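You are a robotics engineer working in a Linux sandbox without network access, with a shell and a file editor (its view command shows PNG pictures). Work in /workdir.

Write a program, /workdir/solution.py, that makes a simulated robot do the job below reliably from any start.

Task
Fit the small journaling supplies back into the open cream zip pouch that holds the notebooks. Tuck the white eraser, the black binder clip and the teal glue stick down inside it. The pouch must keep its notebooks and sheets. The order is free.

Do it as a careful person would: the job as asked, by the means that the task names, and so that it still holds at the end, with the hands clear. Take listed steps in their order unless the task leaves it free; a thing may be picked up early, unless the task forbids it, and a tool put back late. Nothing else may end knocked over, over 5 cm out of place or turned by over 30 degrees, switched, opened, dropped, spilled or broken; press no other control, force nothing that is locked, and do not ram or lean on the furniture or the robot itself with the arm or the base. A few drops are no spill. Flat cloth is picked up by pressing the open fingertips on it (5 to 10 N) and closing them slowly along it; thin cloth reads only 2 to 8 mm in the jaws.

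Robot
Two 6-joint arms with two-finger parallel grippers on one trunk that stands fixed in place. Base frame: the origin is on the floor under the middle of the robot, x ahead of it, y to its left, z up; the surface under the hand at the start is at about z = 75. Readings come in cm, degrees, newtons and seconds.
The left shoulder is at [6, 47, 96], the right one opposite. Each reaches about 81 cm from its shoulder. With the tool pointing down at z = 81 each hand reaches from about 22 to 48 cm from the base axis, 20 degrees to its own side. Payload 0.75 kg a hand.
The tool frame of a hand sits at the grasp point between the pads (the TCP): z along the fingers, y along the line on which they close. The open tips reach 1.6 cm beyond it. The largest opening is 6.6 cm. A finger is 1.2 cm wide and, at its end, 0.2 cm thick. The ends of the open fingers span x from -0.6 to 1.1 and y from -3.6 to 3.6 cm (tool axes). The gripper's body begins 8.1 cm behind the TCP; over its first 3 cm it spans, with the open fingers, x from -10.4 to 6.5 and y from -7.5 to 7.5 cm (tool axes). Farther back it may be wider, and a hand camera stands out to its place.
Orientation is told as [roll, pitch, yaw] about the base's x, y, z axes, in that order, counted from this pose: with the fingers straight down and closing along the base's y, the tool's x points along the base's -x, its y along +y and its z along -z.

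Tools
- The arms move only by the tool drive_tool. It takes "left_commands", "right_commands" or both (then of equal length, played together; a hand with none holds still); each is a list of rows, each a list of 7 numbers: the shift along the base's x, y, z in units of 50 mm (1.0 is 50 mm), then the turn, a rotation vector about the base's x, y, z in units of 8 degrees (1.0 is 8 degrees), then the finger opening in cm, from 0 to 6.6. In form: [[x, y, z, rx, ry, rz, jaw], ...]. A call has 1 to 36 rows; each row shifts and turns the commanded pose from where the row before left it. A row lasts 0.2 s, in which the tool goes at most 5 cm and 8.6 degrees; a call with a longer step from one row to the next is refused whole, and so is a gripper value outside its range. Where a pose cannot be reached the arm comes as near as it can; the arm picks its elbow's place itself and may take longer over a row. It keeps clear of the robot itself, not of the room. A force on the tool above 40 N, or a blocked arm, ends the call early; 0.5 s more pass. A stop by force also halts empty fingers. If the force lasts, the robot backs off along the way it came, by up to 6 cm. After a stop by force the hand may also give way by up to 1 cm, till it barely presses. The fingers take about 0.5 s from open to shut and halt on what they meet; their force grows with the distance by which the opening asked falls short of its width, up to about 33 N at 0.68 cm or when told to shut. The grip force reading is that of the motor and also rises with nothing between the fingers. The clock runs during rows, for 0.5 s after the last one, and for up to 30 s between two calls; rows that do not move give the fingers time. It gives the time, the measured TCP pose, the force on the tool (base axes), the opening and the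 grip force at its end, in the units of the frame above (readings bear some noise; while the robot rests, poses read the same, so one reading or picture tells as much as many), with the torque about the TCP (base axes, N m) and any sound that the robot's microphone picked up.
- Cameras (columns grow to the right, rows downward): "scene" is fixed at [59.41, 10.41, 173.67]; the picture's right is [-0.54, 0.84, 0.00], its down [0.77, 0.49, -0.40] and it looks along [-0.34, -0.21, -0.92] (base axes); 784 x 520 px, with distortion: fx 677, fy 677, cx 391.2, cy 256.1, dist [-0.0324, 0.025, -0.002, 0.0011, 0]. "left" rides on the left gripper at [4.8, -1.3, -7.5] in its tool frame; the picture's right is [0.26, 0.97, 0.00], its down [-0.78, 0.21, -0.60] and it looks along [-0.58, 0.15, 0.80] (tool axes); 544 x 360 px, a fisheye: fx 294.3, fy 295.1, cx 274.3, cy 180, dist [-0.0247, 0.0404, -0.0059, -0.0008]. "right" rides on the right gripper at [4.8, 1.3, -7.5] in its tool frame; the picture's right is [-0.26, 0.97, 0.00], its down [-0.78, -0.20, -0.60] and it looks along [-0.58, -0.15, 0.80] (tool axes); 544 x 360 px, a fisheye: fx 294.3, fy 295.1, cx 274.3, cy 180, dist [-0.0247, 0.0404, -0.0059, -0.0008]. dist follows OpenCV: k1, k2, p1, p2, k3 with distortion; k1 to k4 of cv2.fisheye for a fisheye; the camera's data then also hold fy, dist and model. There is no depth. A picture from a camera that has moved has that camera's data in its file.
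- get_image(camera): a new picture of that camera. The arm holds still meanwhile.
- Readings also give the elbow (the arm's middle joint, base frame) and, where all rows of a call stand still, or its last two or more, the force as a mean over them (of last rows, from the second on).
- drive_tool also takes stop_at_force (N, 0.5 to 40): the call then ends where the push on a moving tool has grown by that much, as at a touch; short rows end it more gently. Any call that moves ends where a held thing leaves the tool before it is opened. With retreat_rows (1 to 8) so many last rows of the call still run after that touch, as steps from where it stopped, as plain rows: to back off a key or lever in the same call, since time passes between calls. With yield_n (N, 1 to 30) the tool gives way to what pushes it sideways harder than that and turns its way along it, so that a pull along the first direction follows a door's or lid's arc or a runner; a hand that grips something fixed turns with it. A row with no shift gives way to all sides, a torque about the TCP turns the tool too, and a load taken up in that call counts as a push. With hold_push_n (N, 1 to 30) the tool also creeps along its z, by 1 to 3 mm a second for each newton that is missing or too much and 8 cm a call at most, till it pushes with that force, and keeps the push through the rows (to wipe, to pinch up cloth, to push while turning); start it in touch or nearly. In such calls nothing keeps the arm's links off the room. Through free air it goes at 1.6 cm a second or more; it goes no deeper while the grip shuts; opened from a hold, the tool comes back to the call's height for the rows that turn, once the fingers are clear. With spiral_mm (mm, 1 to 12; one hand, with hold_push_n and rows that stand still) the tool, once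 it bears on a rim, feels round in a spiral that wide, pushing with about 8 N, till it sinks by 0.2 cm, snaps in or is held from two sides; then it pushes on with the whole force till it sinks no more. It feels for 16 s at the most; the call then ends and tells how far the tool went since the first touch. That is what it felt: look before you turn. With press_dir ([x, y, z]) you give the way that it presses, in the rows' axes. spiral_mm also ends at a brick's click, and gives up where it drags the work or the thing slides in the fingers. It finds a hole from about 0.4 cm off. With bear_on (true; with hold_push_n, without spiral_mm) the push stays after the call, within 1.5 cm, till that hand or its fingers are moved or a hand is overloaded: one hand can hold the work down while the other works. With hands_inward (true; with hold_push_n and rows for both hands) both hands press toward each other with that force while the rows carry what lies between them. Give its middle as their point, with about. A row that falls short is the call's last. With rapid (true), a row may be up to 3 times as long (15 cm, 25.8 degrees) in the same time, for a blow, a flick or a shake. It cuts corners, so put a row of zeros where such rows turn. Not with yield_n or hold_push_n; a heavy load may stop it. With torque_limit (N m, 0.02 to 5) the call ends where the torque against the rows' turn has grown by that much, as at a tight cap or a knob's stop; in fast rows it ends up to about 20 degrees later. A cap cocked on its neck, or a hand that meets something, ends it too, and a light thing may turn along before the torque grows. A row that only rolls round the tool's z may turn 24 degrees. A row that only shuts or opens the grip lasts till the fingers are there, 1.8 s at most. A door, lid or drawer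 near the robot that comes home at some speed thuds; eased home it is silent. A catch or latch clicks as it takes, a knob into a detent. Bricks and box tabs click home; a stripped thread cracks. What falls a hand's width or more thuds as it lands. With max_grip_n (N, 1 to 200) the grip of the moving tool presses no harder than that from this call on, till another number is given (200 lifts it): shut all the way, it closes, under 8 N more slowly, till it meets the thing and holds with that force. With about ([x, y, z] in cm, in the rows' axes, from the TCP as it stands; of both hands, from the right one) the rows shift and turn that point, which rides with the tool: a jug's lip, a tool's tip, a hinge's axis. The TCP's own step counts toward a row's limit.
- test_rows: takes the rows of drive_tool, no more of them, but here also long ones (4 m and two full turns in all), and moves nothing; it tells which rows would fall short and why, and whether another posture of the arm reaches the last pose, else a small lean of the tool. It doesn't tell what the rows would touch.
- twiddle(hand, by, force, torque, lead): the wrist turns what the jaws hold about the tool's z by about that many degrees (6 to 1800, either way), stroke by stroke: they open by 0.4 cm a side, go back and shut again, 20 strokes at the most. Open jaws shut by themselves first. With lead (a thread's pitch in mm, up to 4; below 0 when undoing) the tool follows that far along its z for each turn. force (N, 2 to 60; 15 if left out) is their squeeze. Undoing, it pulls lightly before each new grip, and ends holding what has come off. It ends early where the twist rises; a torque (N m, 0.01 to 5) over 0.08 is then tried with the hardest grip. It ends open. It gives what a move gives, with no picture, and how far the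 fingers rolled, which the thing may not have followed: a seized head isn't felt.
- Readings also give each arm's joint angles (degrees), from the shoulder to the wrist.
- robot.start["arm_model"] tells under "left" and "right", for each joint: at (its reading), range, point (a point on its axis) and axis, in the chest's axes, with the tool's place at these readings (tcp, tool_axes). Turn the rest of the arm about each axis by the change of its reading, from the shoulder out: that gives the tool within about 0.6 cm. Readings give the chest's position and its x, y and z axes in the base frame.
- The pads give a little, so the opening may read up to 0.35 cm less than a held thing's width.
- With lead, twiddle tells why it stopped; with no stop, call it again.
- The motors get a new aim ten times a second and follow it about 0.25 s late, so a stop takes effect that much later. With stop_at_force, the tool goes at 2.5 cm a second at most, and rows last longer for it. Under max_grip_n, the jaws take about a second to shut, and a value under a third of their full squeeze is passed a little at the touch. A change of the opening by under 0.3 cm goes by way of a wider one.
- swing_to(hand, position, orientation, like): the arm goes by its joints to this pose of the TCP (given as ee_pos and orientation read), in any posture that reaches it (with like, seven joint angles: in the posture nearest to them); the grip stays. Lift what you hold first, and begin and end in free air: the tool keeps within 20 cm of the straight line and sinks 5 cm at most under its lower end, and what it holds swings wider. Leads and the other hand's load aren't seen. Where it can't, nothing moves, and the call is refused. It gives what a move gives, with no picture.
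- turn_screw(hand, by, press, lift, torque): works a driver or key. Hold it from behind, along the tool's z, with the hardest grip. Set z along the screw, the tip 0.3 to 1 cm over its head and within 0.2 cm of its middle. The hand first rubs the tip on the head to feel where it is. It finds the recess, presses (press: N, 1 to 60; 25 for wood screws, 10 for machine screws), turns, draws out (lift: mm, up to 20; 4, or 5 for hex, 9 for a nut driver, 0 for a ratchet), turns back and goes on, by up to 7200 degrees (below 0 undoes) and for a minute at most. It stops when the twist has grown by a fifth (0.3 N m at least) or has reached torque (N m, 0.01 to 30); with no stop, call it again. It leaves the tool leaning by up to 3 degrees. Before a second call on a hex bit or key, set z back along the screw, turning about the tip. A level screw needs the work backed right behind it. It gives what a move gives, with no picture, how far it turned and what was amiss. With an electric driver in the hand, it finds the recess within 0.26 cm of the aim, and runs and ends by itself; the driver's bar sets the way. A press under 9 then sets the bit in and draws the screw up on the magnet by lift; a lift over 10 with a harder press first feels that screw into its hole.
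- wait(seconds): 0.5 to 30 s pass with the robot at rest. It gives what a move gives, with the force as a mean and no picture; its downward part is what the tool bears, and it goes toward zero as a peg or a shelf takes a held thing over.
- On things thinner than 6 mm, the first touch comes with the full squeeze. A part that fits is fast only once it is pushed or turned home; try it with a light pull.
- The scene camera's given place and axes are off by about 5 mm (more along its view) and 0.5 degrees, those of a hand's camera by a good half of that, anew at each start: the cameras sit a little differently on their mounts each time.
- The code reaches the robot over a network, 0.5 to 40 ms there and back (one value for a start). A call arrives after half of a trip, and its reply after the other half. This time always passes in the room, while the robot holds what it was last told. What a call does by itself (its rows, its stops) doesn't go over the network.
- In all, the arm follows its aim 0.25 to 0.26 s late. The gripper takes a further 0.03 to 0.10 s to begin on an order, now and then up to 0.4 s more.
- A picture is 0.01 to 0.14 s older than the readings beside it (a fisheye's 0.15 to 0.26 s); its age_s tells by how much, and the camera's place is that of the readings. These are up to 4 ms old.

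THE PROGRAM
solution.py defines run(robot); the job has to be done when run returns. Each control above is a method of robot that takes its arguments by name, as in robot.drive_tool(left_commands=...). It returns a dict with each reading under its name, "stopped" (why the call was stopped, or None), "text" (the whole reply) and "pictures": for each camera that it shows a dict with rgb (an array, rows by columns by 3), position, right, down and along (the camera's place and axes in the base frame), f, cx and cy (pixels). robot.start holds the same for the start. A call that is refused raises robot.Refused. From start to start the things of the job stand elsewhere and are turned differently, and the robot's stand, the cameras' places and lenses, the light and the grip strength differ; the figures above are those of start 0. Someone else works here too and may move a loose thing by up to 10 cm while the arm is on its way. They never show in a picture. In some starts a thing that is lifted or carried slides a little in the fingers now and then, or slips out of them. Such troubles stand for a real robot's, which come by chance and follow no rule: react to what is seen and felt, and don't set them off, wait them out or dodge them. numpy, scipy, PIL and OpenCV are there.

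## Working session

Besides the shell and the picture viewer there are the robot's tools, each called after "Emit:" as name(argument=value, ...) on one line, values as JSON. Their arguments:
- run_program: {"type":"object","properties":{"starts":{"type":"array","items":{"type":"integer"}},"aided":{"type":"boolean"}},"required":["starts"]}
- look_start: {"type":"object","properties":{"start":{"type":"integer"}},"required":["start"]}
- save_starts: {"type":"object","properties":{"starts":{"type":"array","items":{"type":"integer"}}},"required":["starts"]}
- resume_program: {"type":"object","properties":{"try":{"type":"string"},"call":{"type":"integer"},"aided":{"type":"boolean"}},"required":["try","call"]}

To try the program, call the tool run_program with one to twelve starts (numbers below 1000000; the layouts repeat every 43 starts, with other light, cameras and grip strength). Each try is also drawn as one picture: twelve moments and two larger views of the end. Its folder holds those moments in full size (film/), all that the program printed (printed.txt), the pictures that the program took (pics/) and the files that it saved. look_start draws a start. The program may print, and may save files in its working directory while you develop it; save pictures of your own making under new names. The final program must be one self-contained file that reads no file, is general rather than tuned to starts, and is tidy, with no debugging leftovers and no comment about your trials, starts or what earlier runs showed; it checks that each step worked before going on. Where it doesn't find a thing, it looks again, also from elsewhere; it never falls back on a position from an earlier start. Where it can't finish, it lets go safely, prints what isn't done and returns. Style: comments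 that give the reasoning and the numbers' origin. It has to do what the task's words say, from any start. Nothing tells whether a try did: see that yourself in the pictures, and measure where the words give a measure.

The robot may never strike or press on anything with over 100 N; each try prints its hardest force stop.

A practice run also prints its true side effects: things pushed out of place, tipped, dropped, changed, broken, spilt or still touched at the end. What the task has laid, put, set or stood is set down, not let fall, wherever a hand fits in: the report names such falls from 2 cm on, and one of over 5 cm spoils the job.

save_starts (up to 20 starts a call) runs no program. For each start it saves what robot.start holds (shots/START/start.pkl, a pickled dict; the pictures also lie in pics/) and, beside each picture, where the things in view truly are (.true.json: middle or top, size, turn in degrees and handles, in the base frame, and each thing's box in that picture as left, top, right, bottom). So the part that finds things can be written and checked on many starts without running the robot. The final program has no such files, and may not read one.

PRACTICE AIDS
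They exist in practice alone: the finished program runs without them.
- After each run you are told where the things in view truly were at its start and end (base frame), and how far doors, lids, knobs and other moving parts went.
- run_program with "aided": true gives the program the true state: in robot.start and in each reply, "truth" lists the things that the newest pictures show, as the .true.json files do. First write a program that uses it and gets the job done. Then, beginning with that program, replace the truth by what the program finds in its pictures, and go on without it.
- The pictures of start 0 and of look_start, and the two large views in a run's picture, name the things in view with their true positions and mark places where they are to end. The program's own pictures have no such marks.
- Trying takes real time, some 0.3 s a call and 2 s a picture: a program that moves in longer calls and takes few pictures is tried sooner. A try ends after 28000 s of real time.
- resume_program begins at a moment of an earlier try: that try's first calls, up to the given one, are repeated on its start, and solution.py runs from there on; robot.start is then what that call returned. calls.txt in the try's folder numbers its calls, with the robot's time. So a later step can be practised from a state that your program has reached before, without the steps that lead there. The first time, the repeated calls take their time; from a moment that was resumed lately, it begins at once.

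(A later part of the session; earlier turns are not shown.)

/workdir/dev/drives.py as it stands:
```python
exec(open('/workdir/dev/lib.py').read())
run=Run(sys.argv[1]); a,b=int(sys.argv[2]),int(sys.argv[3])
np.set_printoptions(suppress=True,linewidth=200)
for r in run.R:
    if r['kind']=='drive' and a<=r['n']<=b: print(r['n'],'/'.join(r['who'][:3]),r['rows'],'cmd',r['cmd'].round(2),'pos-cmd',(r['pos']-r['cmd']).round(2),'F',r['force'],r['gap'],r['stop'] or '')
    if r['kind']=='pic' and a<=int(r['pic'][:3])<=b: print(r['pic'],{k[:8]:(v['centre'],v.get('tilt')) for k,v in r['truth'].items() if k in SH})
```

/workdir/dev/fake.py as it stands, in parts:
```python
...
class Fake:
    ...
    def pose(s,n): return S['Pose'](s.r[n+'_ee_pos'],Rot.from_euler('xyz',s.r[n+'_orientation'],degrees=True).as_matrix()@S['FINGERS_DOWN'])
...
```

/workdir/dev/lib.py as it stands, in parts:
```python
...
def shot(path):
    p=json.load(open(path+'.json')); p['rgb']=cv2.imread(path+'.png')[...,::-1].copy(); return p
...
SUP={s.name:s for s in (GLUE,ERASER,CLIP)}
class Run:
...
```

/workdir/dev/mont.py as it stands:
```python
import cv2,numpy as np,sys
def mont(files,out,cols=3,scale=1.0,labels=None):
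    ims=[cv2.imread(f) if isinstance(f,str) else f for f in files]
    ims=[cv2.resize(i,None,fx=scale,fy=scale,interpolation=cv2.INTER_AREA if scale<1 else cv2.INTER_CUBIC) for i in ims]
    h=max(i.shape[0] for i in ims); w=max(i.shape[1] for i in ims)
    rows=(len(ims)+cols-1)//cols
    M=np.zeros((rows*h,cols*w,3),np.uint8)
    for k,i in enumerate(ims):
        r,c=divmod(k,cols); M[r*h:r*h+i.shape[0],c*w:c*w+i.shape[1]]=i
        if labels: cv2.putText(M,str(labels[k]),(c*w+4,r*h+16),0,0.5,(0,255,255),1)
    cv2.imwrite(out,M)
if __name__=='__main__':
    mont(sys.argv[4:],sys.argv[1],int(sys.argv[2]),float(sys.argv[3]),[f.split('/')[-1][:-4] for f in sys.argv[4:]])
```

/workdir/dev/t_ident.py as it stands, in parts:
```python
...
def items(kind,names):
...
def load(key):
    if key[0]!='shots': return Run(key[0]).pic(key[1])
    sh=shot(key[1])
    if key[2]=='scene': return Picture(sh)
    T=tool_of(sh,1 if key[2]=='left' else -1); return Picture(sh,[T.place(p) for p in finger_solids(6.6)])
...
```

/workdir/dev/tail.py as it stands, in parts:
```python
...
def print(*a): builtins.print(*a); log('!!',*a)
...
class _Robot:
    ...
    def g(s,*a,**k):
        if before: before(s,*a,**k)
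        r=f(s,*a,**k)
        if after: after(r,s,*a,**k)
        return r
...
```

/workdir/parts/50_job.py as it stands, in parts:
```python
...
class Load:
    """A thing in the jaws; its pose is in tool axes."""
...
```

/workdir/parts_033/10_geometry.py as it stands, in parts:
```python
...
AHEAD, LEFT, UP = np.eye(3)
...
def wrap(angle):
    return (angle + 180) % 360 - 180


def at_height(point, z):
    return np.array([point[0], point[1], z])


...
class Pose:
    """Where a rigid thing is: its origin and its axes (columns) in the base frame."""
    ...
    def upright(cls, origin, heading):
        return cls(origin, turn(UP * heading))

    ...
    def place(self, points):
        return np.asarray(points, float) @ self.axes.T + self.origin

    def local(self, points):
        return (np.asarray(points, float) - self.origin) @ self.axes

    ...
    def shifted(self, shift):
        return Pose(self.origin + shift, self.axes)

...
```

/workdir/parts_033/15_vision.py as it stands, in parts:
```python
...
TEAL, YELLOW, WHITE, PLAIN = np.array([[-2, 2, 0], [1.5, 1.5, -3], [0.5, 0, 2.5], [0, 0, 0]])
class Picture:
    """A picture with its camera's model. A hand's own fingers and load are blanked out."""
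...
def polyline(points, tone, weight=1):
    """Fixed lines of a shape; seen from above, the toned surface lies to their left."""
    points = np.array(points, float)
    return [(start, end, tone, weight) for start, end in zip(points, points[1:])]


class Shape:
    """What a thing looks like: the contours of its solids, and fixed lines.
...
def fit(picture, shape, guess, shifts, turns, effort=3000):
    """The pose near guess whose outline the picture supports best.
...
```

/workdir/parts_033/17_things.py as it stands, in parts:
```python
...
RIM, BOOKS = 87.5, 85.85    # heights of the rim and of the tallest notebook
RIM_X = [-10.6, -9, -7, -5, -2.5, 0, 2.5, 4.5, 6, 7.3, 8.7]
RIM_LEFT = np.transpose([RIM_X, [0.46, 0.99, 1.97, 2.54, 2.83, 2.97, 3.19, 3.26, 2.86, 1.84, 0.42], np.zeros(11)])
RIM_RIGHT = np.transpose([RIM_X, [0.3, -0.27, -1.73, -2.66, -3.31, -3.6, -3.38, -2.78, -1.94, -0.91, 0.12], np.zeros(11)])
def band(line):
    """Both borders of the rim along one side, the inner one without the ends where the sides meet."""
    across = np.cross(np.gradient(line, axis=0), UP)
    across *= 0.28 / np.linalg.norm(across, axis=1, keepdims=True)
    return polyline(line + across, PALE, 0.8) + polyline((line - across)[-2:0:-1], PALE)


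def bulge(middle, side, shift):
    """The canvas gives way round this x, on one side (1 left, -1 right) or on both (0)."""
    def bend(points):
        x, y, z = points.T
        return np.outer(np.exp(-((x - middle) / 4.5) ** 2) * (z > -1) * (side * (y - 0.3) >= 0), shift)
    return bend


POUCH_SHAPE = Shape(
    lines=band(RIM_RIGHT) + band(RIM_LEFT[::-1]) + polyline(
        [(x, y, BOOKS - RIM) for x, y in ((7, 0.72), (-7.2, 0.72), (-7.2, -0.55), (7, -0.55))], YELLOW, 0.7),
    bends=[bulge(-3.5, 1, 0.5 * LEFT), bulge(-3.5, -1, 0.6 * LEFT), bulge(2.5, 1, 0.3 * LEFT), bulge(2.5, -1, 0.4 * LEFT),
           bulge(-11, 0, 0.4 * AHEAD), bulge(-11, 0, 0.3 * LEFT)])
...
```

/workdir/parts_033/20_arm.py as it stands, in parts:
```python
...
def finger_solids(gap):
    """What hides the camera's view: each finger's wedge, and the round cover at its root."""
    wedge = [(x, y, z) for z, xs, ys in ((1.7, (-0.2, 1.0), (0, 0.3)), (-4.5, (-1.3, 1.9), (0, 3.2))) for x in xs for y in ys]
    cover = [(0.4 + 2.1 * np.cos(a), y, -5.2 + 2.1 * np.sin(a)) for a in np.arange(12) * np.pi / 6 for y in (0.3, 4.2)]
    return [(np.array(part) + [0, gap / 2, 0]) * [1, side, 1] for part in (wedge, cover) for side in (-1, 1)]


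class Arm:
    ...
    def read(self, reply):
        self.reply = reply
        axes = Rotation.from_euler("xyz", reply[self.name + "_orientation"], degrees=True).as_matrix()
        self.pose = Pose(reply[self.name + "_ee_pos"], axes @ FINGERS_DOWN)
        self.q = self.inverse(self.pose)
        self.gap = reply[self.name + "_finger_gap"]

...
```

```bash
cd /workdir && cat > dev/t_hov.py <<'EOF'
exec(open('/workdir/dev/lib.py').read())
S=pickle.load(open('/workdir/dev/hovset.pkl','rb'))
def picture(s):
    T=Pose(*s['tool']); L=Load(SUP[s['name']],Pose(*s['L0']))
    return Picture(shot(s['path']),[T.place(p) for p in finger_solids(s['gap'])+[L.corners]])
def err(s,pose,cam):
    "believed minus true (u,v after the height correction; z before)"
    T=Pose(*s['tool']); L=Load(SUP[s['name']],Pose(*s['L1'])); Y=s['Y']
    yaw=Y['yaw']-90; yaw=min((yaw+90*i for i in range(4)),key=lambda a:abs(wrap(a-pose.heading)))
    true=Pose.upright(at_height(Y['centre'],RIM),yaw).local(s['t']['centre'])+[0.6,0.085,0]
    c=pose.local(T.place(L.pose.origin)); sight=(T.place(L.foot)-cam)@pose.axes
    dz=c[2]-true[2]; c=c-sight*dz/sight[2]
    return np.array([c[0]-true[0],c[1]-true[1],dz])
if __name__=='__main__':
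    for n in SUP:
        E=[]
        for s in S:
            if s['name']==n and s['t'] and s['Y'] and s['q']>0.1:
                cam=np.array(json.load(open(s['path']+'.json'))['position'])
                e=err(s,Pose(*s['pose']),cam); E.append((s['k'][4]=='r',*e,s['q']))
                if n=='eraser': print(s['run'],s['k'],e.round(1),round(s['q'],2))
        E=np.array(E)
        for r in (0,1):
            X=E[E[:,0]==r]; print(n,'LR'[r],len(X),np.median(X[:,1:],0).round(2),X[:,1:].std(0).round(2))
EOF
python dev/t_hov.py
```

```text
glue stick L 22 [ 0.04 -0.27  0.22  0.62] [0.38 0.25 0.58 0.11]
glue stick R 10 [ 0.49 -0.23 -0.02  0.49] [0.34 0.3  0.41 0.13]
025_start16 108_left [ 1.2 -1.3  0.1] 0.53
025_start20 109_right [-0.1 -0.1 -0.3] 0.51
025_start23 271_right [-0.   0.3  0.4] 0.46
025_start24 100_right [-0.3  0.2 -0. ] 0.52
025_start27 154_right [-0.5  0.7  0.3] 0.53
025_start41 091_left [ 0.3 -0.1 -0.4] 0.42
026_start21 097_right [ 0.2  0.3 -0.2] 0.28
026_start21 106_right [ 0.9  0.1 -0.7] 0.26
026_start21 114_right [ 0.9  0.4 -0.6] 0.29
026_start21 123_right [ 0.8  0.4 -0.8] 0.27
026_start21 132_right [ 1.   0.3 -0.9] 0.28
026_start21 141_right [ 0.4  0.8 -1. ] 0.14
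026_start21 149_right [ 0.4  0.9 -0.9] 0.18
026_start21 158_right [ 1.1  0.3 -0.7] 0.27
026_start21 167_right [ 0.6  0.2 -0.9] 0.25
026_start21 176_right [ 1.   0.2 -1.2] 0.19
026_start21 185_right [ 0.5  1.1 -1.4] 0.16
026_start21 194_right [-0.   1.  -1.3] 0.12
026_start21 202_right [ 0.8  0.4 -0.9] 0.21
026_start21 211_right [ 0.6  0.2 -0.6] 0.12
026_start21 220_right [ 0.3  0.3 -0.5] 0.16
026_start21 253_right [ 0.4 -0.  -0.4] 0.29
026_start21 262_right [ 0.5  0.2 -0.6] 0.25
026_start21 271_right [ 0.9  0.8 -1.3] 0.21
026_start21 279_right [ 1.3  0.4 -0.4] 0.29
026_start21 288_right [ 0.9  0.3 -0.3] 0.3
026_start21 297_right [ 0.9  0.8 -1. ] 0.24
026_start21 306_right [ 1.2 -0.1 -0.9] 0.25
026_start21 315_right [ 1.2  0.3 -0.3] 0.3
026_start21 645_right [1.  1.8 0. ] 0.37
026_start25 212_left [-0.   0.3 -0.1] 0.35
026_start29 315_right [ 0.3 -0.4  0. ] 0.28
026_start29 324_right [-0.1 -2.3 -0.1] 0.25
026_start29 333_right [-0.2 -1.4  0. ] 0.23
026_start29 342_right [ 0.1 -2.3  0.1] 0.23
026_start29 351_right [ 0.  -1.1  0.3] 0.24
026_start29 360_right [-0.1 -1.4  0.2] 0.25
026_start29 369_right [-0.1 -1.3  0.2] 0.24
026_start29 378_right [ 0.3 -1.2  0.1] 0.26
026_start29 387_right [ 0.1 -1.   0.3] 0.24
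026_start29 396_right [ 0.1 -1.   0.3] 0.21
026_start29 405_right [ 0.  -1.   0.3] 0.17
026_start29 414_right [ 0.6 -0.8  0.3] 0.27
026_start29 423_right [ 0.9 -1.3 -0.2] 0.2
026_start29 432_right [ 0.5 -0.9  0.2] 0.22
026_start29 441_right [ 0.5 -0.8  0.7] 0.19
026_start29 450_right [-0.  -1.2 -0.3] 0.16
026_start29 459_right [ 0.1 -0.9  0.1] 0.14
026_start29 815_right [0.5 0.5 0.3] 0.3
026_start29 824_right [-0.1  0.1 -0.6] 0.39
026_start32 095_right [1.  0.8 0.3] 0.25
026_start32 104_right [ 1.1  0.5 -0.1] 0.29
026_start32 113_right [ 1.1  0.5 -0.2] 0.27
026_start32 122_right [ 1.   0.7 -0. ] 0.25
026_start32 131_right [ 0.9  0.5 -0.3] 0.25
026_start32 140_right [ 0.9  0.3 -0.3] 0.25
026_start32 149_right [ 1.1  0.2 -0.6] 0.25
026_start32 158_right [ 1.1  0.3 -0.4] 0.26
026_start32 167_right [ 0.7  0.3 -0.7] 0.25
026_start32 176_right [ 0.9  0.6 -0.3] 0.24
026_start32 185_right [ 1.2  0.5 -1.2] 0.24
026_start32 194_right [ 1.1  0.4 -0.2] 0.25
026_start32 203_right [ 0.9  1.3 -0.3] 0.26
026_start32 212_right [ 1.1  1.6 -0.6] 0.26
026_start32 221_right [ 1.   1.8 -0.4] 0.26
026_start32 230_right [ 0.9  1.3 -0.8] 0.22
026_start32 239_right [ 0.8  1.5 -0.4] 0.23
026_start32 248_right [ 0.9  1.4 -0.2] 0.26
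026_start32 257_right [ 0.5  1.2 -0.3] 0.24
026_start32 266_right [ 0.9  1.4 -0.3] 0.24
026_start32 275_right [ 1.   1.4 -0.2] 0.23
026_start32 284_right [ 1.1  1.8 -0.4] 0.28
026_start32 293_right [ 1.1  1.5 -0.3] 0.24
026_start32 302_right [ 0.8  1.4 -0.4] 0.23
026_start32 468_right [1.2 0.6 0.3] 0.2
026_start32 477_right [0.6 0.6 0.1] 0.3
026_start32 486_right [1.5 0.3 0.1] 0.24
026_start32 495_right [1.2 0.6 0.4] 0.29
026_start32 504_right [1.2 0.7 0.3] 0.26
026_start32 513_right [ 1.2  0.6 -0.1] 0.22
026_start32 522_right [0.9 0.5 0.2] 0.23
026_start32 531_right [1.4 0.5 0.3] 0.26
026_start32 540_right [1.2 0.5 0.2] 0.29
026_start32 549_right [1.3 0.6 0.2] 0.24
026_start32 558_right [ 1.3  0.3 -0.1] 0.2
026_start32 567_right [0.9 0.7 0.5] 0.25
026_start32 576_right [0.7 0.5 0.6] 0.28
026_start32 585_right [1.2 0.6 0.5] 0.32
026_start33 136_right [ 1.1  0.1 -0.4] 0.28
026_start33 145_right [ 0.9 -0.1 -0.6] 0.25
026_start33 154_right [ 1.1  0.  -0.3] 0.25
026_start33 163_right [ 1.   0.2 -0.2] 0.28
026_start33 172_right [ 0.3 -0.1  0. ] 0.26
026_start33 181_right [ 1.1 -0.2 -0.6] 0.23
026_start33 190_right [ 1.1  0.1 -0.5] 0.27
026_start33 199_right [ 1.5 -0.2 -0.7] 0.23
026_start33 208_right [ 1.5 -0.5 -0. ] 0.15
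026_start33 270_right [ 1.1 -0.5 -0.5] 0.27
026_start33 279_right [ 0.8 -0.1 -0.5] 0.22
026_start33 288_right [ 0.7 -0.2 -0.3] 0.28
026_start33 297_right [ 1.  -0.  -0.7] 0.26
026_start33 475_right [ 1.2  0.9 -0.1] 0.22
026_start33 489_right [ 0.9  1.2 -0.3] 0.27
026_start33 499_right [0.5 0.2 0.4] 0.3
026_start36 126_left [-0.7  4.1  0.5] 0.43
026_start38 190_right [ 1.   0.2 -0.5] 0.33
027_start34 141_right [-0.   2.1  0.2] 0.34
027_start37 125_right [ 0.2 -1.1 -0.4] 0.33
027_start39 116_right [ 0.1  0.4 -0.6] 0.23
027_start40 146_right [-0.8  0.1 -0.4] 0.11
027_start40 157_right [ 0.5 -0.1 -0.9] 0.16
027_start48 117_right [1.8 0.2 0.2] 0.22
027_start69 132_left [-0.1  0.  -0.2] 0.42
027_start71 141_left [-0.4  0.6 -0.4] 0.14
034_start151 099_right [-0.4  0.7 -0. ] 0.45
eraser L 6 [-0.07  0.16 -0.13  0.42] [0.62 1.67 0.31 0.12]
eraser R 109 [ 0.89  0.33 -0.29  0.25] [0.5  0.83 0.45 0.07]
binder clip L 12 [0.54 0.47 0.19 0.49] [0.38 0.47 0.37 0.04]
binder clip R 62 [ 0.67  0.41 -0.38  0.29] [0.62 1.5  1.   0.09]
```

```bash
cd /workdir && cat > dev/t_hov2.py <<'EOF'
__name__='x'
exec(open('/workdir/dev/t_hov.py').read())
import multiprocessing as mp, collections
cnt=collections.Counter(); D=[]
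for s in S:
    cnt[s['run'],s['name']]+=1
    if s['name']!='glue stick' and cnt[s['run'],s['name']]<=2 and s['run']!='033_start140': D.append(s)
def narrow(sd):
    b=[bulge(-3.5, 1, 0.5 * LEFT), bulge(-3.5, -1, sd * LEFT), bulge(2.5, 1, 0.3 * LEFT), bulge(2.5, -1, 0.5 * LEFT),bulge(-11, 0, 0.4 * AHEAD), bulge(-11, 0, 0.3 * LEFT)]
    return b
def shape(dv,sd,w):
    k=np.outer(np.exp(-((np.array(RIM_X)+2.5)/6)**2),LEFT)*dv
    return Shape(lines=band(RIM_RIGHT+k)+band(RIM_LEFT[::-1])+polyline([(x, y, BOOKS - RIM) for x, y in ((7, 0.72), (-7.2, 0.72), (-7.2, -0.55), (7, -0.55))], YELLOW, w),bends=narrow(sd))
SH2=shape(0.5,0.6,1.0)
def multi(P,sh,g,offs,eff):
    return max((fit(P,sh,g.shifted(g.axes[:,1]*o),0.7*np.eye(3),np.diag([1.5,1.5,2]),eff) for o in offs),key=lambda x:(x.quality*max(x.in_view,.3)-0.15*x.in_view))
V={'rec':None,'multi':lambda P,g:multi(P,POUCH_SHAPE,g,(-1,0,1),5000),'narrow':lambda P,g:multi(P,SH2,g,(0,),8000),'both':lambda P,g:multi(P,SH2,g,(-1,0,1),5000)}
def one(s):
    P=picture(s); g=Pose(*s['guess']); out={}
    for n,f in V.items():
        if f: x=f(P,g); out[n]=(x.pose.origin,x.pose.axes,x.quality,x.in_view)
        else: out[n]=(*s['pose'],s['q'],0)
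    return out
with mp.Pool(2) as p: R=p.map(one,D)
pickle.dump((D,R),open('/workdir/dev/hovres.pkl','wb'))
E=collections.defaultdict(list)
for s,r in zip(D,R):
    cam=np.array(json.load(open(s['path']+'.json'))['position']); row=[]
    for n,(o,a,q,v) in r.items():
        if s['t'] and s['Y']: e=err(s,Pose(o,a),cam); E[n,s['name'],s['k'][4]].append(e)
        else:
            L=Load(SUP[s['name']],Pose(*s['L1'])); f=Pose(*s['tool']).place(L.foot); c=Pose(o,a).local(f); c0=Pose(*s['pose']).local(f); si=(f-cam)@a; dz=c[2]-c0[2]; e=c-si*dz/si[2]-c0; e[2]=dz
        row.append(f'{e[1]:5.1f}{e[2]:5.1f} q{q:.2f}')
    if s['name']=='eraser': print(s['run'][1:3],s['run'][9:].ljust(3),s['k'][:5],'T' if s['t'] else ' ',' |'.join(row))
for k in sorted(E,key=lambda k:k[1:]):
    X=np.array(E[k]); m=np.median(X,0); print(k,len(X),m.round(2),(1.48*np.median(np.abs(X-m),0)).round(2))
EOF
time python dev/t_hov2.py
```

```text
Traceback (most recent call last):
  File "/workdir/dev/t_hov2.py", line 24, in <module>
    with mp.Pool(2) as p: R=p.map(one,D)
                            ~~~~~^^^^^^^
_pickle.PicklingError: Can't pickle <function one at 0x7fe8a8316a20>: import of module 'x' failed

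real	0m0.554s
user	0m0.691s
sys	0m0.060s
```

```bash
cd /workdir && sed -i "s/^import multiprocessing as mp, collections/__name__='__main__'\nimport multiprocessing as mp, collections/" dev/t_hov2.py && time OMP_NUM_THREADS=1 python dev/t_hov2.py
```

```text
25 16  108_l T  -1.3  0.1 q0.53 | -1.2  0.1 q0.55 | -1.2  0.2 q0.55 | -1.2  0.3 q0.55
25 20  109_r T  -0.1 -0.3 q0.51 | -0.2 -0.6 q0.50 |  0.4 -1.2 q0.34 | -0.2 -0.4 q0.51
25 23  271_r T   0.3  0.4 q0.46 |  0.2  0.4 q0.46 | -0.0  0.4 q0.47 | -0.1  0.3 q0.48
25 24  100_r T   0.2 -0.0 q0.52 |  0.2 -0.0 q0.52 |  0.1 -0.1 q0.55 |  0.1 -0.2 q0.54
25 27  154_r T   0.7  0.3 q0.53 |  0.8  0.4 q0.52 |  0.8  0.3 q0.53 |  0.5  0.4 q0.56
25 41  091_l T  -0.1 -0.4 q0.42 |  0.5  0.0 q0.47 |  0.3 -0.3 q0.44 |  0.4 -0.3 q0.44
26 21  097_r T   0.3 -0.2 q0.28 |  0.0 -0.3 q0.28 |  0.2 -0.6 q0.28 |  0.2 -0.6 q0.28
26 21  106_r T   0.1 -0.7 q0.26 |  0.1 -0.4 q0.25 |  0.2 -0.9 q0.24 |  0.2 -0.9 q0.25
26 25  212_l T   0.3 -0.1 q0.35 |  0.3  0.1 q0.38 |  1.2  0.3 q0.28 |  0.3  0.2 q0.41
26 29  315_r T  -0.4  0.0 q0.28 | -0.4  0.1 q0.26 | -0.4 -0.3 q0.24 |  0.5 -0.2 q0.25
26 29  324_r T  -2.3 -0.1 q0.25 | -2.3  0.3 q0.22 | -2.3  0.2 q0.23 | -2.4  0.3 q0.25
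26 32  095_r T   0.8  0.3 q0.25 |  0.7 -0.2 q0.27 |  0.7 -0.0 q0.26 |  0.7 -0.5 q0.28
26 32  104_r T   0.5 -0.1 q0.29 |  0.5 -0.2 q0.28 |  0.5 -0.5 q0.28 |  0.4 -0.5 q0.29
26 33  136_r T   0.1 -0.4 q0.28 |  0.1 -0.2 q0.28 |  0.2 -0.5 q0.26 |  0.1 -0.4 q0.27
26 33  145_r T  -0.1 -0.6 q0.25 | -0.1 -0.4 q0.26 | -0.1 -0.6 q0.26 | -0.1 -0.7 q0.25
26 36  126_l T   4.1  0.5 q0.43 |  4.1  0.5 q0.46 |  4.1  0.8 q0.43 |  4.1  0.9 q0.47
26 38  190_r T   0.2 -0.5 q0.33 |  0.2 -0.3 q0.37 |  0.2 -0.4 q0.34 |  0.3 -0.4 q0.35
27 34  141_r T   2.1  0.2 q0.34 |  2.1  0.1 q0.35 |  2.1 -0.0 q0.32 |  2.1 -0.0 q0.35
27 37  125_r T  -1.1 -0.4 q0.33 | -1.1 -0.3 q0.34 | -0.8 -0.5 q0.32 | -1.2 -0.1 q0.33
27 39  116_r T   0.4 -0.6 q0.23 |  0.3 -0.0 q0.34 |  0.4 -0.7 q0.24 |  0.5 -0.3 q0.31
27 40  146_r T   0.1 -0.4 q0.11 |  0.1 -0.4 q0.12 | -0.9 -0.6 q0.15 | -0.8 -0.6 q0.15
27 40  157_r T  -0.1 -0.9 q0.16 | -1.0 -0.4 q0.25 | -0.2 -0.8 q0.19 | -1.0 -0.5 q0.27
27 48  117_r T   0.2  0.2 q0.22 |  0.2  0.1 q0.22 |  0.3  0.0 q0.20 |  0.3 -0.1 q0.21
27 69  132_l T   0.0 -0.2 q0.42 |  0.2 -0.2 q0.42 |  0.1 -0.1 q0.43 |  0.1 -0.0 q0.44
27 71  141_l T   0.6 -0.4 q0.14 |  0.6 -0.3 q0.12 |  0.6 -0.5 q0.10 |  0.6 -0.4 q0.10
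28 100 131_r     0.0  0.0 q0.48 |  0.3  0.1 q0.52 |  0.3 -0.0 q0.48 |  0.2 -0.1 q0.49
28 103 134_r     0.0  0.0 q0.27 |  0.0 -0.0 q0.27 | -0.0  0.2 q0.23 | -0.0  0.0 q0.24
28 109 131_r     0.0  0.0 q0.26 | -0.0 -0.1 q0.26 |  0.2  0.1 q0.20 | -0.0  0.2 q0.24
28 115 336_r     0.0  0.0 q0.28 | -0.1 -0.4 q0.27 | -1.0 -0.7 q0.15 | -0.1 -0.6 q0.29
28 121 088_l     0.0  0.0 q0.33 |  0.1  0.4 q0.39 |  0.1  0.6 q0.37 |  0.1  0.6 q0.38
28 127 244_l     0.0  0.0 q0.46 |  0.0 -0.1 q0.45 | -0.2 -0.1 q0.39 |  0.1  0.1 q0.45
28 128 154_r     0.0  0.0 q0.22 |  0.0 -0.1 q0.25 | -0.0 -0.1 q0.24 | -0.0 -0.0 q0.24
28 87  164_r     0.0  0.0 q0.25 |  0.0 -0.1 q0.27 |  0.3 -0.2 q0.21 | -0.0 -0.2 q0.25
28 90  121_r     0.0  0.0 q0.32 |  0.0  0.5 q0.33 |  0.0  0.2 q0.29 |  0.0  0.3 q0.30
28 94  137_r     0.0  0.0 q0.36 | -0.0  0.0 q0.37 | -0.1 -0.2 q0.38 | -0.0  0.0 q0.36
28 98  090_r     0.0  0.0 q0.26 | -0.0  0.1 q0.26 |  0.3  0.0 q0.24 | -0.0 -0.1 q0.27
33 129 106_r     0.0  0.0 q0.43 |  0.1 -0.0 q0.43 |  0.1 -0.4 q0.38 |  0.1 -0.5 q0.39
33 131 144_r     0.0  0.0 q0.19 | -0.7  0.5 q0.26 | -0.7  0.2 q0.24 | -0.5  0.2 q0.23
33 132 100_r     0.0  0.0 q0.48 |  0.0  0.2 q0.51 |  0.0 -0.0 q0.47 | -0.0 -0.2 q0.47
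33 136 377_r     0.0  0.0 q0.23 | -0.1  0.2 q0.24 | -0.1  0.2 q0.25 | -0.2  0.4 q0.26
33 138 099_l     0.0  0.0 q0.40 | -0.0 -0.3 q0.42 | -0.0 -0.1 q0.39 | -0.0 -0.0 q0.41
33 142 113_r     0.0  0.0 q0.27 | -0.7  0.5 q0.27 |  0.0  0.4 q0.27 | -0.1  0.3 q0.28
33 147 198_r     0.0  0.0 q0.22 | -0.6  0.5 q0.34 |  0.0 -0.0 q0.28 |  0.0  0.3 q0.21
33 148 146_l     0.0  0.0 q0.32 |  0.0  0.4 q0.34 |  0.0  0.1 q0.29 |  0.0  0.6 q0.30
33 151 097_r     0.0  0.0 q0.28 | -0.5  0.5 q0.41 | -0.2  0.7 q0.38 | -0.5  0.7 q0.42
33 158 115_r     0.0  0.0 q0.12 | -0.5  0.7 q0.25 | -0.1 -0.6 q0.14 | -0.9 -0.3 q0.15
33 158 128_r     0.0  0.0 q0.39 | -0.1  0.1 q0.38 | -0.3  0.2 q0.35 | -0.4 -0.0 q0.36
33 160 102_r     0.0  0.0 q0.35 | -0.3  0.2 q0.36 | -0.0 -0.1 q0.35 | -0.3  0.2 q0.36
34 151 099_r T   0.7 -0.0 q0.45 |  0.7 -0.3 q0.46 |  1.1 -0.1 q0.43 |  0.7  0.1 q0.44
('rec', 'binder clip', 'l') 7 [0.46 0.43 0.02] [0.21 0.46 0.49]
('multi', 'binder clip', 'l') 7 [0.42 0.51 0.35] [0.51 0.52 0.56]
('narrow', 'binder clip', 'l') 7 [0.53 0.45 0.27] [0.5  0.63 0.4 ]
('both', 'binder clip', 'l') 7 [0.49 0.46 0.17] [0.52 0.47 0.23]
('rec', 'binder clip', 'r') 29 [ 0.7   0.54 -0.41] [0.53 0.68 0.6 ]
('multi', 'binder clip', 'r') 29 [ 0.67  0.37 -0.29] [0.59 0.61 0.33]
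('narrow', 'binder clip', 'r') 29 [ 0.76  0.47 -0.47] [0.6  0.69 0.53]
('both', 'binder clip', 'r') 29 [ 0.59  0.46 -0.38] [0.64 0.75 0.51]
('rec', 'eraser', 'l') 6 [-0.07  0.16 -0.13] [0.56 0.53 0.33]
('multi', 'eraser', 'l') 6 [0.25 0.41 0.04] [0.49 0.35 0.2 ]
('narrow', 'eraser', 'l') 6 [0.26 0.49 0.05] [0.39 0.78 0.42]
('both', 'eraser', 'l') 6 [0.19 0.38 0.09] [0.25 0.39 0.41]
('rec', 'eraser', 'r') 20 [ 0.19  0.2  -0.15] [0.78 0.41 0.46]
('multi', 'eraser', 'r') 20 [ 0.25  0.14 -0.22] [0.7  0.46 0.29]
('narrow', 'eraser', 'r') 20 [ 0.43  0.2  -0.44] [0.89 0.4  0.48]
('both', 'eraser', 'r') 20 [ 0.49  0.2  -0.33] [0.83 0.44 0.28]
real	2m4.924s
user	3m49.489s
sys	0m6.713s
```

```bash
cd /workdir && awk '/^==/{on=(substr($2,1,2)=="bi")} on' runs/033_start148/log.txt | head -30 | cut -c1-220; cat runs/033_start148/printed.txt
```

```text
== binder clip t=286.0
  206_scene find_pouch ca q0.44 r0.00 v1.00 d[0.2 0.1 0.1] w[ 0. -0. -0.]
  206_scene cand bi 0.27/0.52@[25  1] 
  209_left cand bi 0.35/0.41@[23  2] 
  206_scene sharpened bi q0.27 r0.52 v1.00 d[ 0.7 -2.  -0. ] w[ 0.  0. -1.]
  located [23.4  2.3 75.8] 48
  plan_move True 1.7 s
take left hd-146 tilt30 open6.6 cost6.3 comfort27 q[  59.   43.   89.   38.   54. -112.]
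  212_left take bi q0.49 r0.61 v0.93 d[ 1.1 -1.8  0.2] w[-1.  8. -1.]
  214_left take bi q0.41 r0.02 v1.00 d[-0.1 -0.3  0. ] w[ 1.  0. -0.]
  216_left take bi q0.33 r-0.18 v1.00 d[-0.2 -0.1 -0.2] w[ 0. -2.  1.]
   sink False
STOP 223 stopped in row 1 (left hand): the force on the tool passed its limit at 40 N (the readings are from after the stop); the commanded pose is now the measured one
  taken gap 3.08 foot[ 4.3 -0.  -0.9] tilt-120
set_down [31. 16. 77.]
   sink False
== binder clip t=333.9
  240_scene find_pouch ca q0.45 r0.00 v1.00 d[0.2 0.  0.2] w[ 0. -0.  0.]
  240_scene cand bi 0.28/0.55@[31 17] 
  243_right cand bi 0.30/0.71@[32 14] 
  247_left cand bi 0.22/0.13@[ 64 -16] 
  251_right cand bi 0.32/0.63@[32 12] 
  255_left cand bi 0.42/0.58@[29 18] 
  240_scene sharpened bi q0.28 r0.55 v1.00 d[ 0.4 -2.2 -0. ] w[0. 0. 1.]
  located [29.3 17.6 75.8] 64
take left hd78 tilt38 open6.6 cost7.0 comfort25 q[ 66.  46.  86. -22.  81. 153.]
  258_left take bi q0.54 r0.80 v1.00 d[-0.5 -0.8 -0.5] w[ 2.  6. -2.]
  258_left take bi q0.41 r0.79 v0.96 d[ 0.5  0.2 -0. ] w[-2. -1.  4.]
  260_left take bi q0.50 r0.61 v1.00 d[ 0.  -0.2  0.2] w[-0.  1. -0.]
  262_left take bi q0.55 r0.60 v1.00 d[-0.  -0.1  0.1] w[0. 2. 2.]
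eraser: it is no longer where it was
binder clip: it slipped out of the fingers
binder clip: it is not to be seen
binder clip: it is not to be seen
binder clip: it is not to be seen
binder clip: it is not to be seen
Not in the pouch: binder clip.
```

View /workdir/runs/033_start148/film.png

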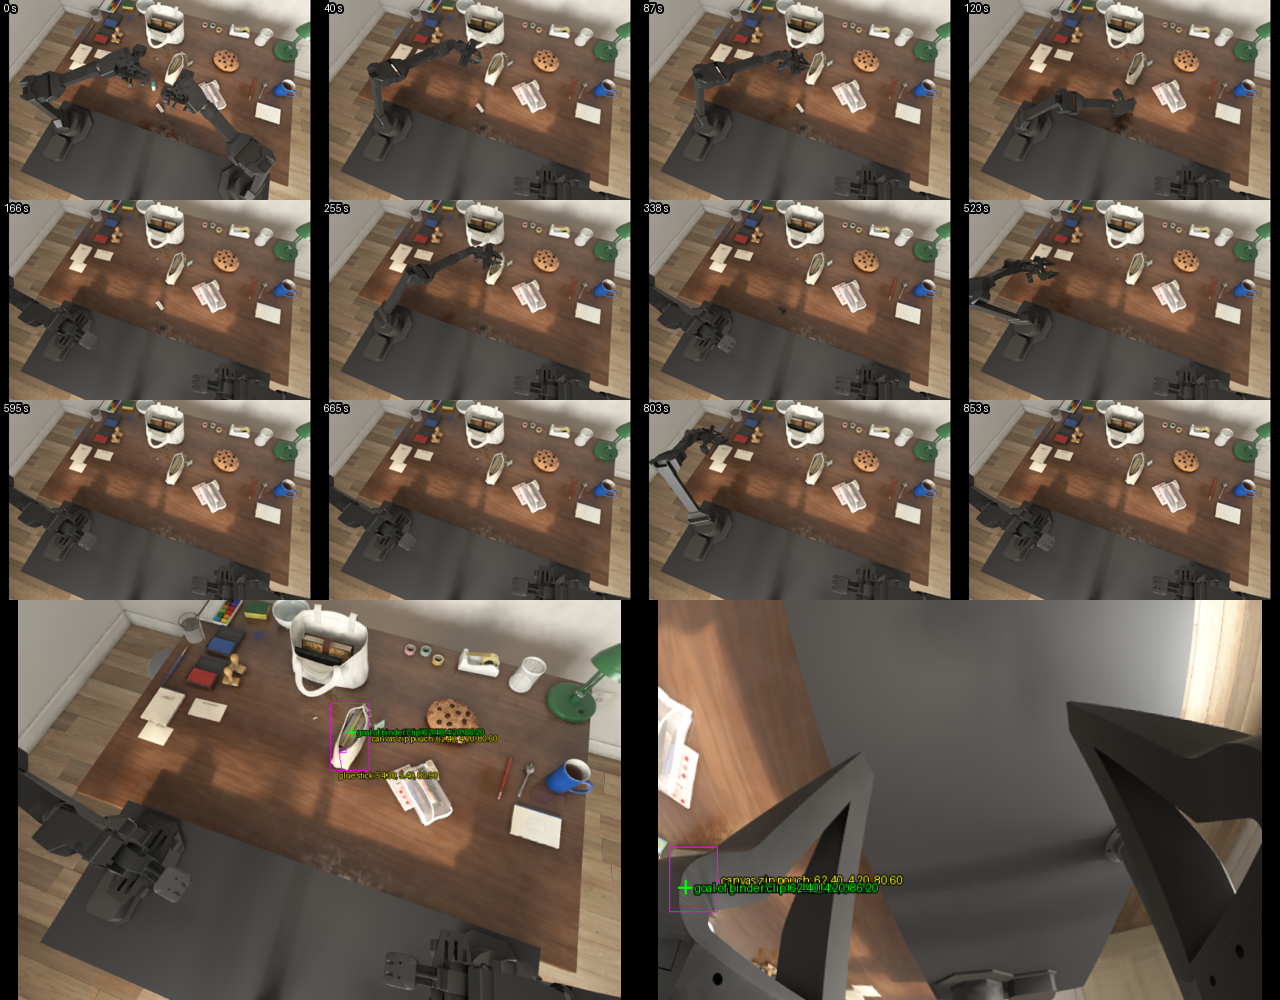

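```bash
cd /workdir && awk '/^==/{on=(substr($2,1,2)=="bi")} on' runs/033_start148/log.txt | sed -n 31,50p | cut -c1-220; python dev/drives.py 033_start148 262 290 | cut -c1-230; cat dev/slips.py | head -30; python dev/slips.py 02 03 2>&1 | tail -40 | cut -c1-200
```

```text
   sink False
  taken gap 3.15 foot[-3.  -0.   3.8] tilt50
STOP 270 stopped in row 8 (left hand): the held thing left the tool; the commanded pose is now the measured one
!! binder clip: it slipped out of the fingers
== binder clip t=407.5
  275_scene find_pouch ca q0.45 r0.00 v1.00 d[0.2 0.1 0.1] w[-0.  0.  0.]
  275_scene cand bi  
  278_right cand bi 0.28/0.25@[73 66] 
  282_left cand bi  
  286_right cand bi  
  290_right cand bi 0.40/0.40@[63 56] 
  294_left cand bi  
  297_left cand bi  
  301_right cand bi  
  305_left cand bi  
  308_left cand bi  
  312_right cand bi  
  316_left cand bi  
  320_right cand bi  
  324_left cand bi  
262_left {}
263 follow/bob/g 1 cmd [28.88 15.28 75.64] pos-cmd [ 0.24 -0.67  1.14] F [-1.3 -5.8  7.9] 6.57 
264 follow/bob/g 1 cmd [28.84 15.35 75.48] pos-cmd [ 0.3  -0.73  1.29] F [  2.5 -10.4  11.1] 6.54 
265 follow/bob/g 1 cmd [28.81 15.42 75.33] pos-cmd [ 0.32 -0.8   1.44] F [-1.6 -4.3 11.6] 6.54 
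266 follow/bob/g 1 cmd [28.77 15.5  75.17] pos-cmd [ 0.36 -0.88  1.6 ] F [  2.7 -11.5  14.4] 6.54 
267 follow/bob/g 1 cmd [28.77 15.5  75.78] pos-cmd [ 0.34 -0.87  1.  ] F [ 2.1 -7.4  7.1] 6.57 
268 <genexpr>/set_jaws/take 1 cmd [28.77 15.5  75.78] pos-cmd [ 0.36 -0.6   0.99] F [-1.8  1.1  6.2] 3.15 
269 follow/line/g 7 cmd [31.93 15.34 78.97] pos-cmd [-0.13 -0.19  0.64] F [-8.4 14.4  3.3] 3.15 
270 follow/line/g 8 cmd [31.96 15.27 93.73] pos-cmd [ 0.15 -0.28 -2.66] F [ 1.7 -2.9  4.6] 0.0 stopped in row 8 (left hand): the held thing left the tool; the commanded pose is now the measured one
271 follow/swing/<genexpr> 17 cmd [56.91 12.9  94.13] pos-cmd [-0.13  0.04 -0.28] F [ 2.4 -0.7  5.6] 0.0 
272 follow/line/g 2 cmd [56.81 12.7  96.31] pos-cmd [-0.05  0.13 -2.37] F [11.  -4.1 -3.2] 0.0 
273 <genexpr>/set_jaws/recover 1 cmd [56.81 12.7  96.31] pos-cmd [-0.07  0.15 -2.39] F [11.7 -5.1 -4.4] 1.48 
274 follow/swing/park 27 cmd [  2.93  28.34 108.19] pos-cmd [-0.02 -0.58 -0.32] F [ -0.5 -10.8   5.3] 1.48 
275_scene {}
276 follow/swing/<genexpr> 17 cmd [48.59  0.69 91.36] pos-cmd [-0.51 -0.27 -0.15] F [ -9.7 -13.8   1.7] 6.61 
277 follow/line/g 2 cmd [48.68  0.49 95.09] pos-cmd [-0.46 -0.11 -2.22] F [11.3 19.1 -2.5] 6.61 
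278_right {}
279 follow/swing/park 17 cmd [  3.   -28.37 107.92] pos-cmd [0.05 0.5  0.47] F [-0.5 10.7  4.5] 6.61 
280 follow/swing/<genexpr> 36 cmd [62.98 70.72 92.32] pos-cmd [-0.47 -0.53 -1.04] F [-15.1  -9.8   2.8] 6.57 
281 follow/line/g 2 cmd [63.31 70.73 96.29] pos-cmd [-0.44 -0.5  -3.64] F [ 0.5  0.  -7.2] 6.57 
282_left {}
283 follow/swing/park 36 cmd [  3.13  28.82 108.98] pos-cmd [ 0.04 -0.52 -0.13] F [  0.4 -10.1   6. ] 6.57 
284 follow/swing/<genexpr> 11 cmd [26.94 -3.42 90.91] pos-cmd [-0.86 -0.66  0.16] F [ -6.8 -14.    0. ] 6.61 
285 follow/line/g 2 cmd [27.52 -3.09 91.93] pos-cmd [-0.68 -0.39  0.23] F [ -8.5 -15.6  -2.9] 6.61 
286_right {}
287 follow/swing/park 2 cmd [  2.62  28.51 106.85] pos-cmd [-0.08 -0.26 -0.14] F [-0.4 -9.   7.3] 6.57 
288 follow/swing/<genexpr> 7 cmd [ 26.35 -24.27  92.82] pos-cmd [-0.17  0.11 -0.27] F [ 8.3 10.1  0.5] 6.61 
289 follow/line/g 2 cmd [ 26.02 -24.6   92.37] pos-cmd [-0.13 -0.   -0.12] F [8.5 9.6 0.5] 6.61 
290_right {}
import glob,re,sys,collections
C=collections.defaultdict(list)
for pat in sys.argv[1:]:
  for f in sorted(glob.glob(f'/workdir/runs/{pat}*/log.txt')):
    t=open(f).read(); name=f.split('/')[-2][1:].replace('start','')
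    for blk in re.split(r'(?m)^== ',t)[1:]:
        m=re.search(r'take (\w+) hd\S+ tilt(\d+)',blk)
        if not m or not('taken gap' in blk or 'slipped' in blk): continue
        kind='relay' if 'plan_move True' in blk else 'pouch'
        res='ok'
        if 'slipped' in blk:
            pre=blk[:blk.index('slipped')]
            res='lift' if 'taken gap' not in pre else 'travel' if 'sight_pouch' not in pre else 'late'
        C[blk[:2],kind].append((res,name))
for k,v in sorted(C.items()):
    print(k,len(v),{r:[n for x,n in v if x==r] for r in ('lift','travel','late')})
('bi', 'pouch') 70 {'lift': [], 'travel': ['25_29', '33_148'], 'late': []}
('bi', 'relay') 31 {'lift': [], 'travel': [], 'late': []}
('er', 'pouch') 79 {'lift': ['21_13', '21_13', '22_8', '26_25', '26_33'], 'travel': ['21_1', '25_23', '26_25', '26_29', '26_30', '26_30', '26_38', '33_136'], 'late': ['26_21', '26_29', '26_33']}
('er', 'relay') 34 {'lift': [], 'travel': ['20_0', '27_44', '33_136', '33_140'], 'late': []}
('gl', 'pouch') 88 {'lift': ['21_10', '26_29', '26_33', '27_71', '28_100', '28_103', '33_140'], 'travel': ['20_5', '20_5', '28_103'], 'late': []}
('gl', 'relay') 5 {'lift': [], 'travel': [], 'late': []}
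```

```bash
cd /workdir && python - <<'EOF'
exec(open('/workdir/dev/lib.py').read())
run=Run('034_start151')
ks=[k for k in run.pics if 'canvas zip pouch' in run.pics[k]['truth']]
for k in (ks[0],ks[-1]): print(k,run.pics[k]['truth']['canvas zip pouch'])
print(run.pics['309_scene']['truth'].get('binder clip'))
import glob
f=sorted(glob.glob('/workdir/shots/0/pics/*scene*true.json'))[0]; t=json.load(open(f))
for x in (t if isinstance(t,list) else t.get('things',t.values())):
    if isinstance(x,dict) and ('pouch' in x['name'] or 'goal' in x['name']): print(x)
EOF
grep -h "END" runs/02[5-7]*/log.txt runs/03[0-2]*/log.txt | grep -o "bi\[[^|]*" | awk '$0~/bi\[ ?-?[0-9]\./' | sed -E 's/ +/ /g' | cut -c1-50 | tr '\n' ';'
```

```text
095_right {'name': 'canvas zip pouch', 'centre': [57.5, -5.7, 80.6], 'corners': [[66.5, -3.6, 75.1], [46.6, -3.9, 87.0], [48.9, -7.7, 75.0], [65.6, -10.0, 75.1]], 'top_z': 87.7}
312_right {'name': 'canvas zip pouch', 'centre': [57.4, -5.6, 80.6], 'corners': [[66.4, -3.6, 75.1], [49.7, -1.5, 75.0], [48.8, -7.7, 75.0], [65.6, -10.0, 75.1]], 'top_z': 87.7}
{'name': 'binder clip', 'centre': [55.0, -7.5, 84.2], 'size': [3.2, 5.3, 1.7], 'yaw': 4.0, 'tilt': 101, 'foot_top_z': [81.0, 87.3]}
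{'name': 'canvas zip pouch', 'centre': [57.1, -15.5, 80.8], 'corners': [[65.9, -13.5, 75.0], [49.2, -11.3, 75.0], [48.3, -17.6, 75.1], [65.1, -19.9, 75.0]], 'top_z': 87.8, 'box': [171, 344, 306, 486]}
bi[-3.2 -2.9 77.1] t91 [74.3, 79.9] [57.6, -0.8, 8;bi[-1.1 -3.3 79.8] t90 [76.8, 82.7] [62.2, -1.1, 8;bi[-1.8 -3.1 77.7] t89 [74.6, 80.8] [67.1, -5.9, 8;bi[-0.8 -3.4 77.7] t90 [75.1, 80.4] [62.4, -6.1, 8;bi[-0.8 -4.4 84. ] t53 [81.3, 86.7] [61.9, -6.0, 8;bi[-1.9 -3.3 77.4] t89 [74.4, 80.4] [62.2, -1.0, 8;bi[-1.7 -2.6 77.9] t78 [74.7, 81.0] [41.3, 47.1, 8;bi[-2.6 -4.1 82.7] t72 [79.9, 85.6] [66.9, -5.8, 8;bi[-3. -4.7 79.8] t99 [78.0, 81.5] [66.8, -6.1, 80;bi[-3. -2.5 83.9] t87 [80.8, 87.1] [61.9, 4.5, 80.;bi[-3.6 -4. 82.4] t75 [79.3, 85.5] [66.9, -5.8, 80;bi[-3.4 -3.6 81.4] t100 [78.8, 83.9] [66.6, -7.2, ;bi[-1.6 -3.6 78. ] t90 [74.9, 81.0] [62.0, -1.4, 8;bi[-3.4 -3.3 77.7] t90 [74.6, 80.8] [67.2, -6.0, 8;bi[-2.7 -3.4 77. ] t95 [74.2, 79.9] [67.2, -6.2, 8;bi[-2.1 -3.4 83.9] t92 [80.8, 86.9] [66.9, -15.8, ;bi[-4.1 -3.7 77.8] t93 [75.1, 80.6] [66.9, -16.0, ;bi[-2.7 -2.7 77.2] t84 [74.3, 80.1] [61.9, 4.1, 80;bi[-3.6 -3.3 85.7] t56 [82.7, 88.7] [67.1, -5.8, 8;bi[-0.6 -3.3 77.4] t88 [74.4, 80.4] [57.2, -5.8, 8;bi[-2.1 -3.4 77.8] t86 [74.8, 80.9] [62.3, -6.0, 8;bi[-1.4 -3.2 82.2] t90 [79.2, 85.3] [62.3, -1.0, 8;bi[-2.6 -3.2 77.8] t87 [74.7, 80.9] [67.2, -5.9, 8;bi[-2.7 -3.3 77.8] t88 [74.7, 80.9] [66.8, -5.9, 8;bi[-4.1 -3.3 77.8] t85 [74.7, 80.9] [66.9, -15.8, ;bi[-1.6 -3.1 82. ] t90 [79.3, 84.7] [58.4, 29.2, 8;bi[-2.8 -2.7 80.6] t85 [77.5, 83.6] [57.1, 4.3, 80;bi[-2.9 -2.8 80.5] t90 [77.5, 83.6] [67.0, -6.0, 8;bi[-4. -2.7 78.7] t90 [75.8, 81.6] [67.0, -6.0, 80;bi[-1.7 -2.7 81.4] t90 [78.4, 84.4] [67.0, -5.9, 8;
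```

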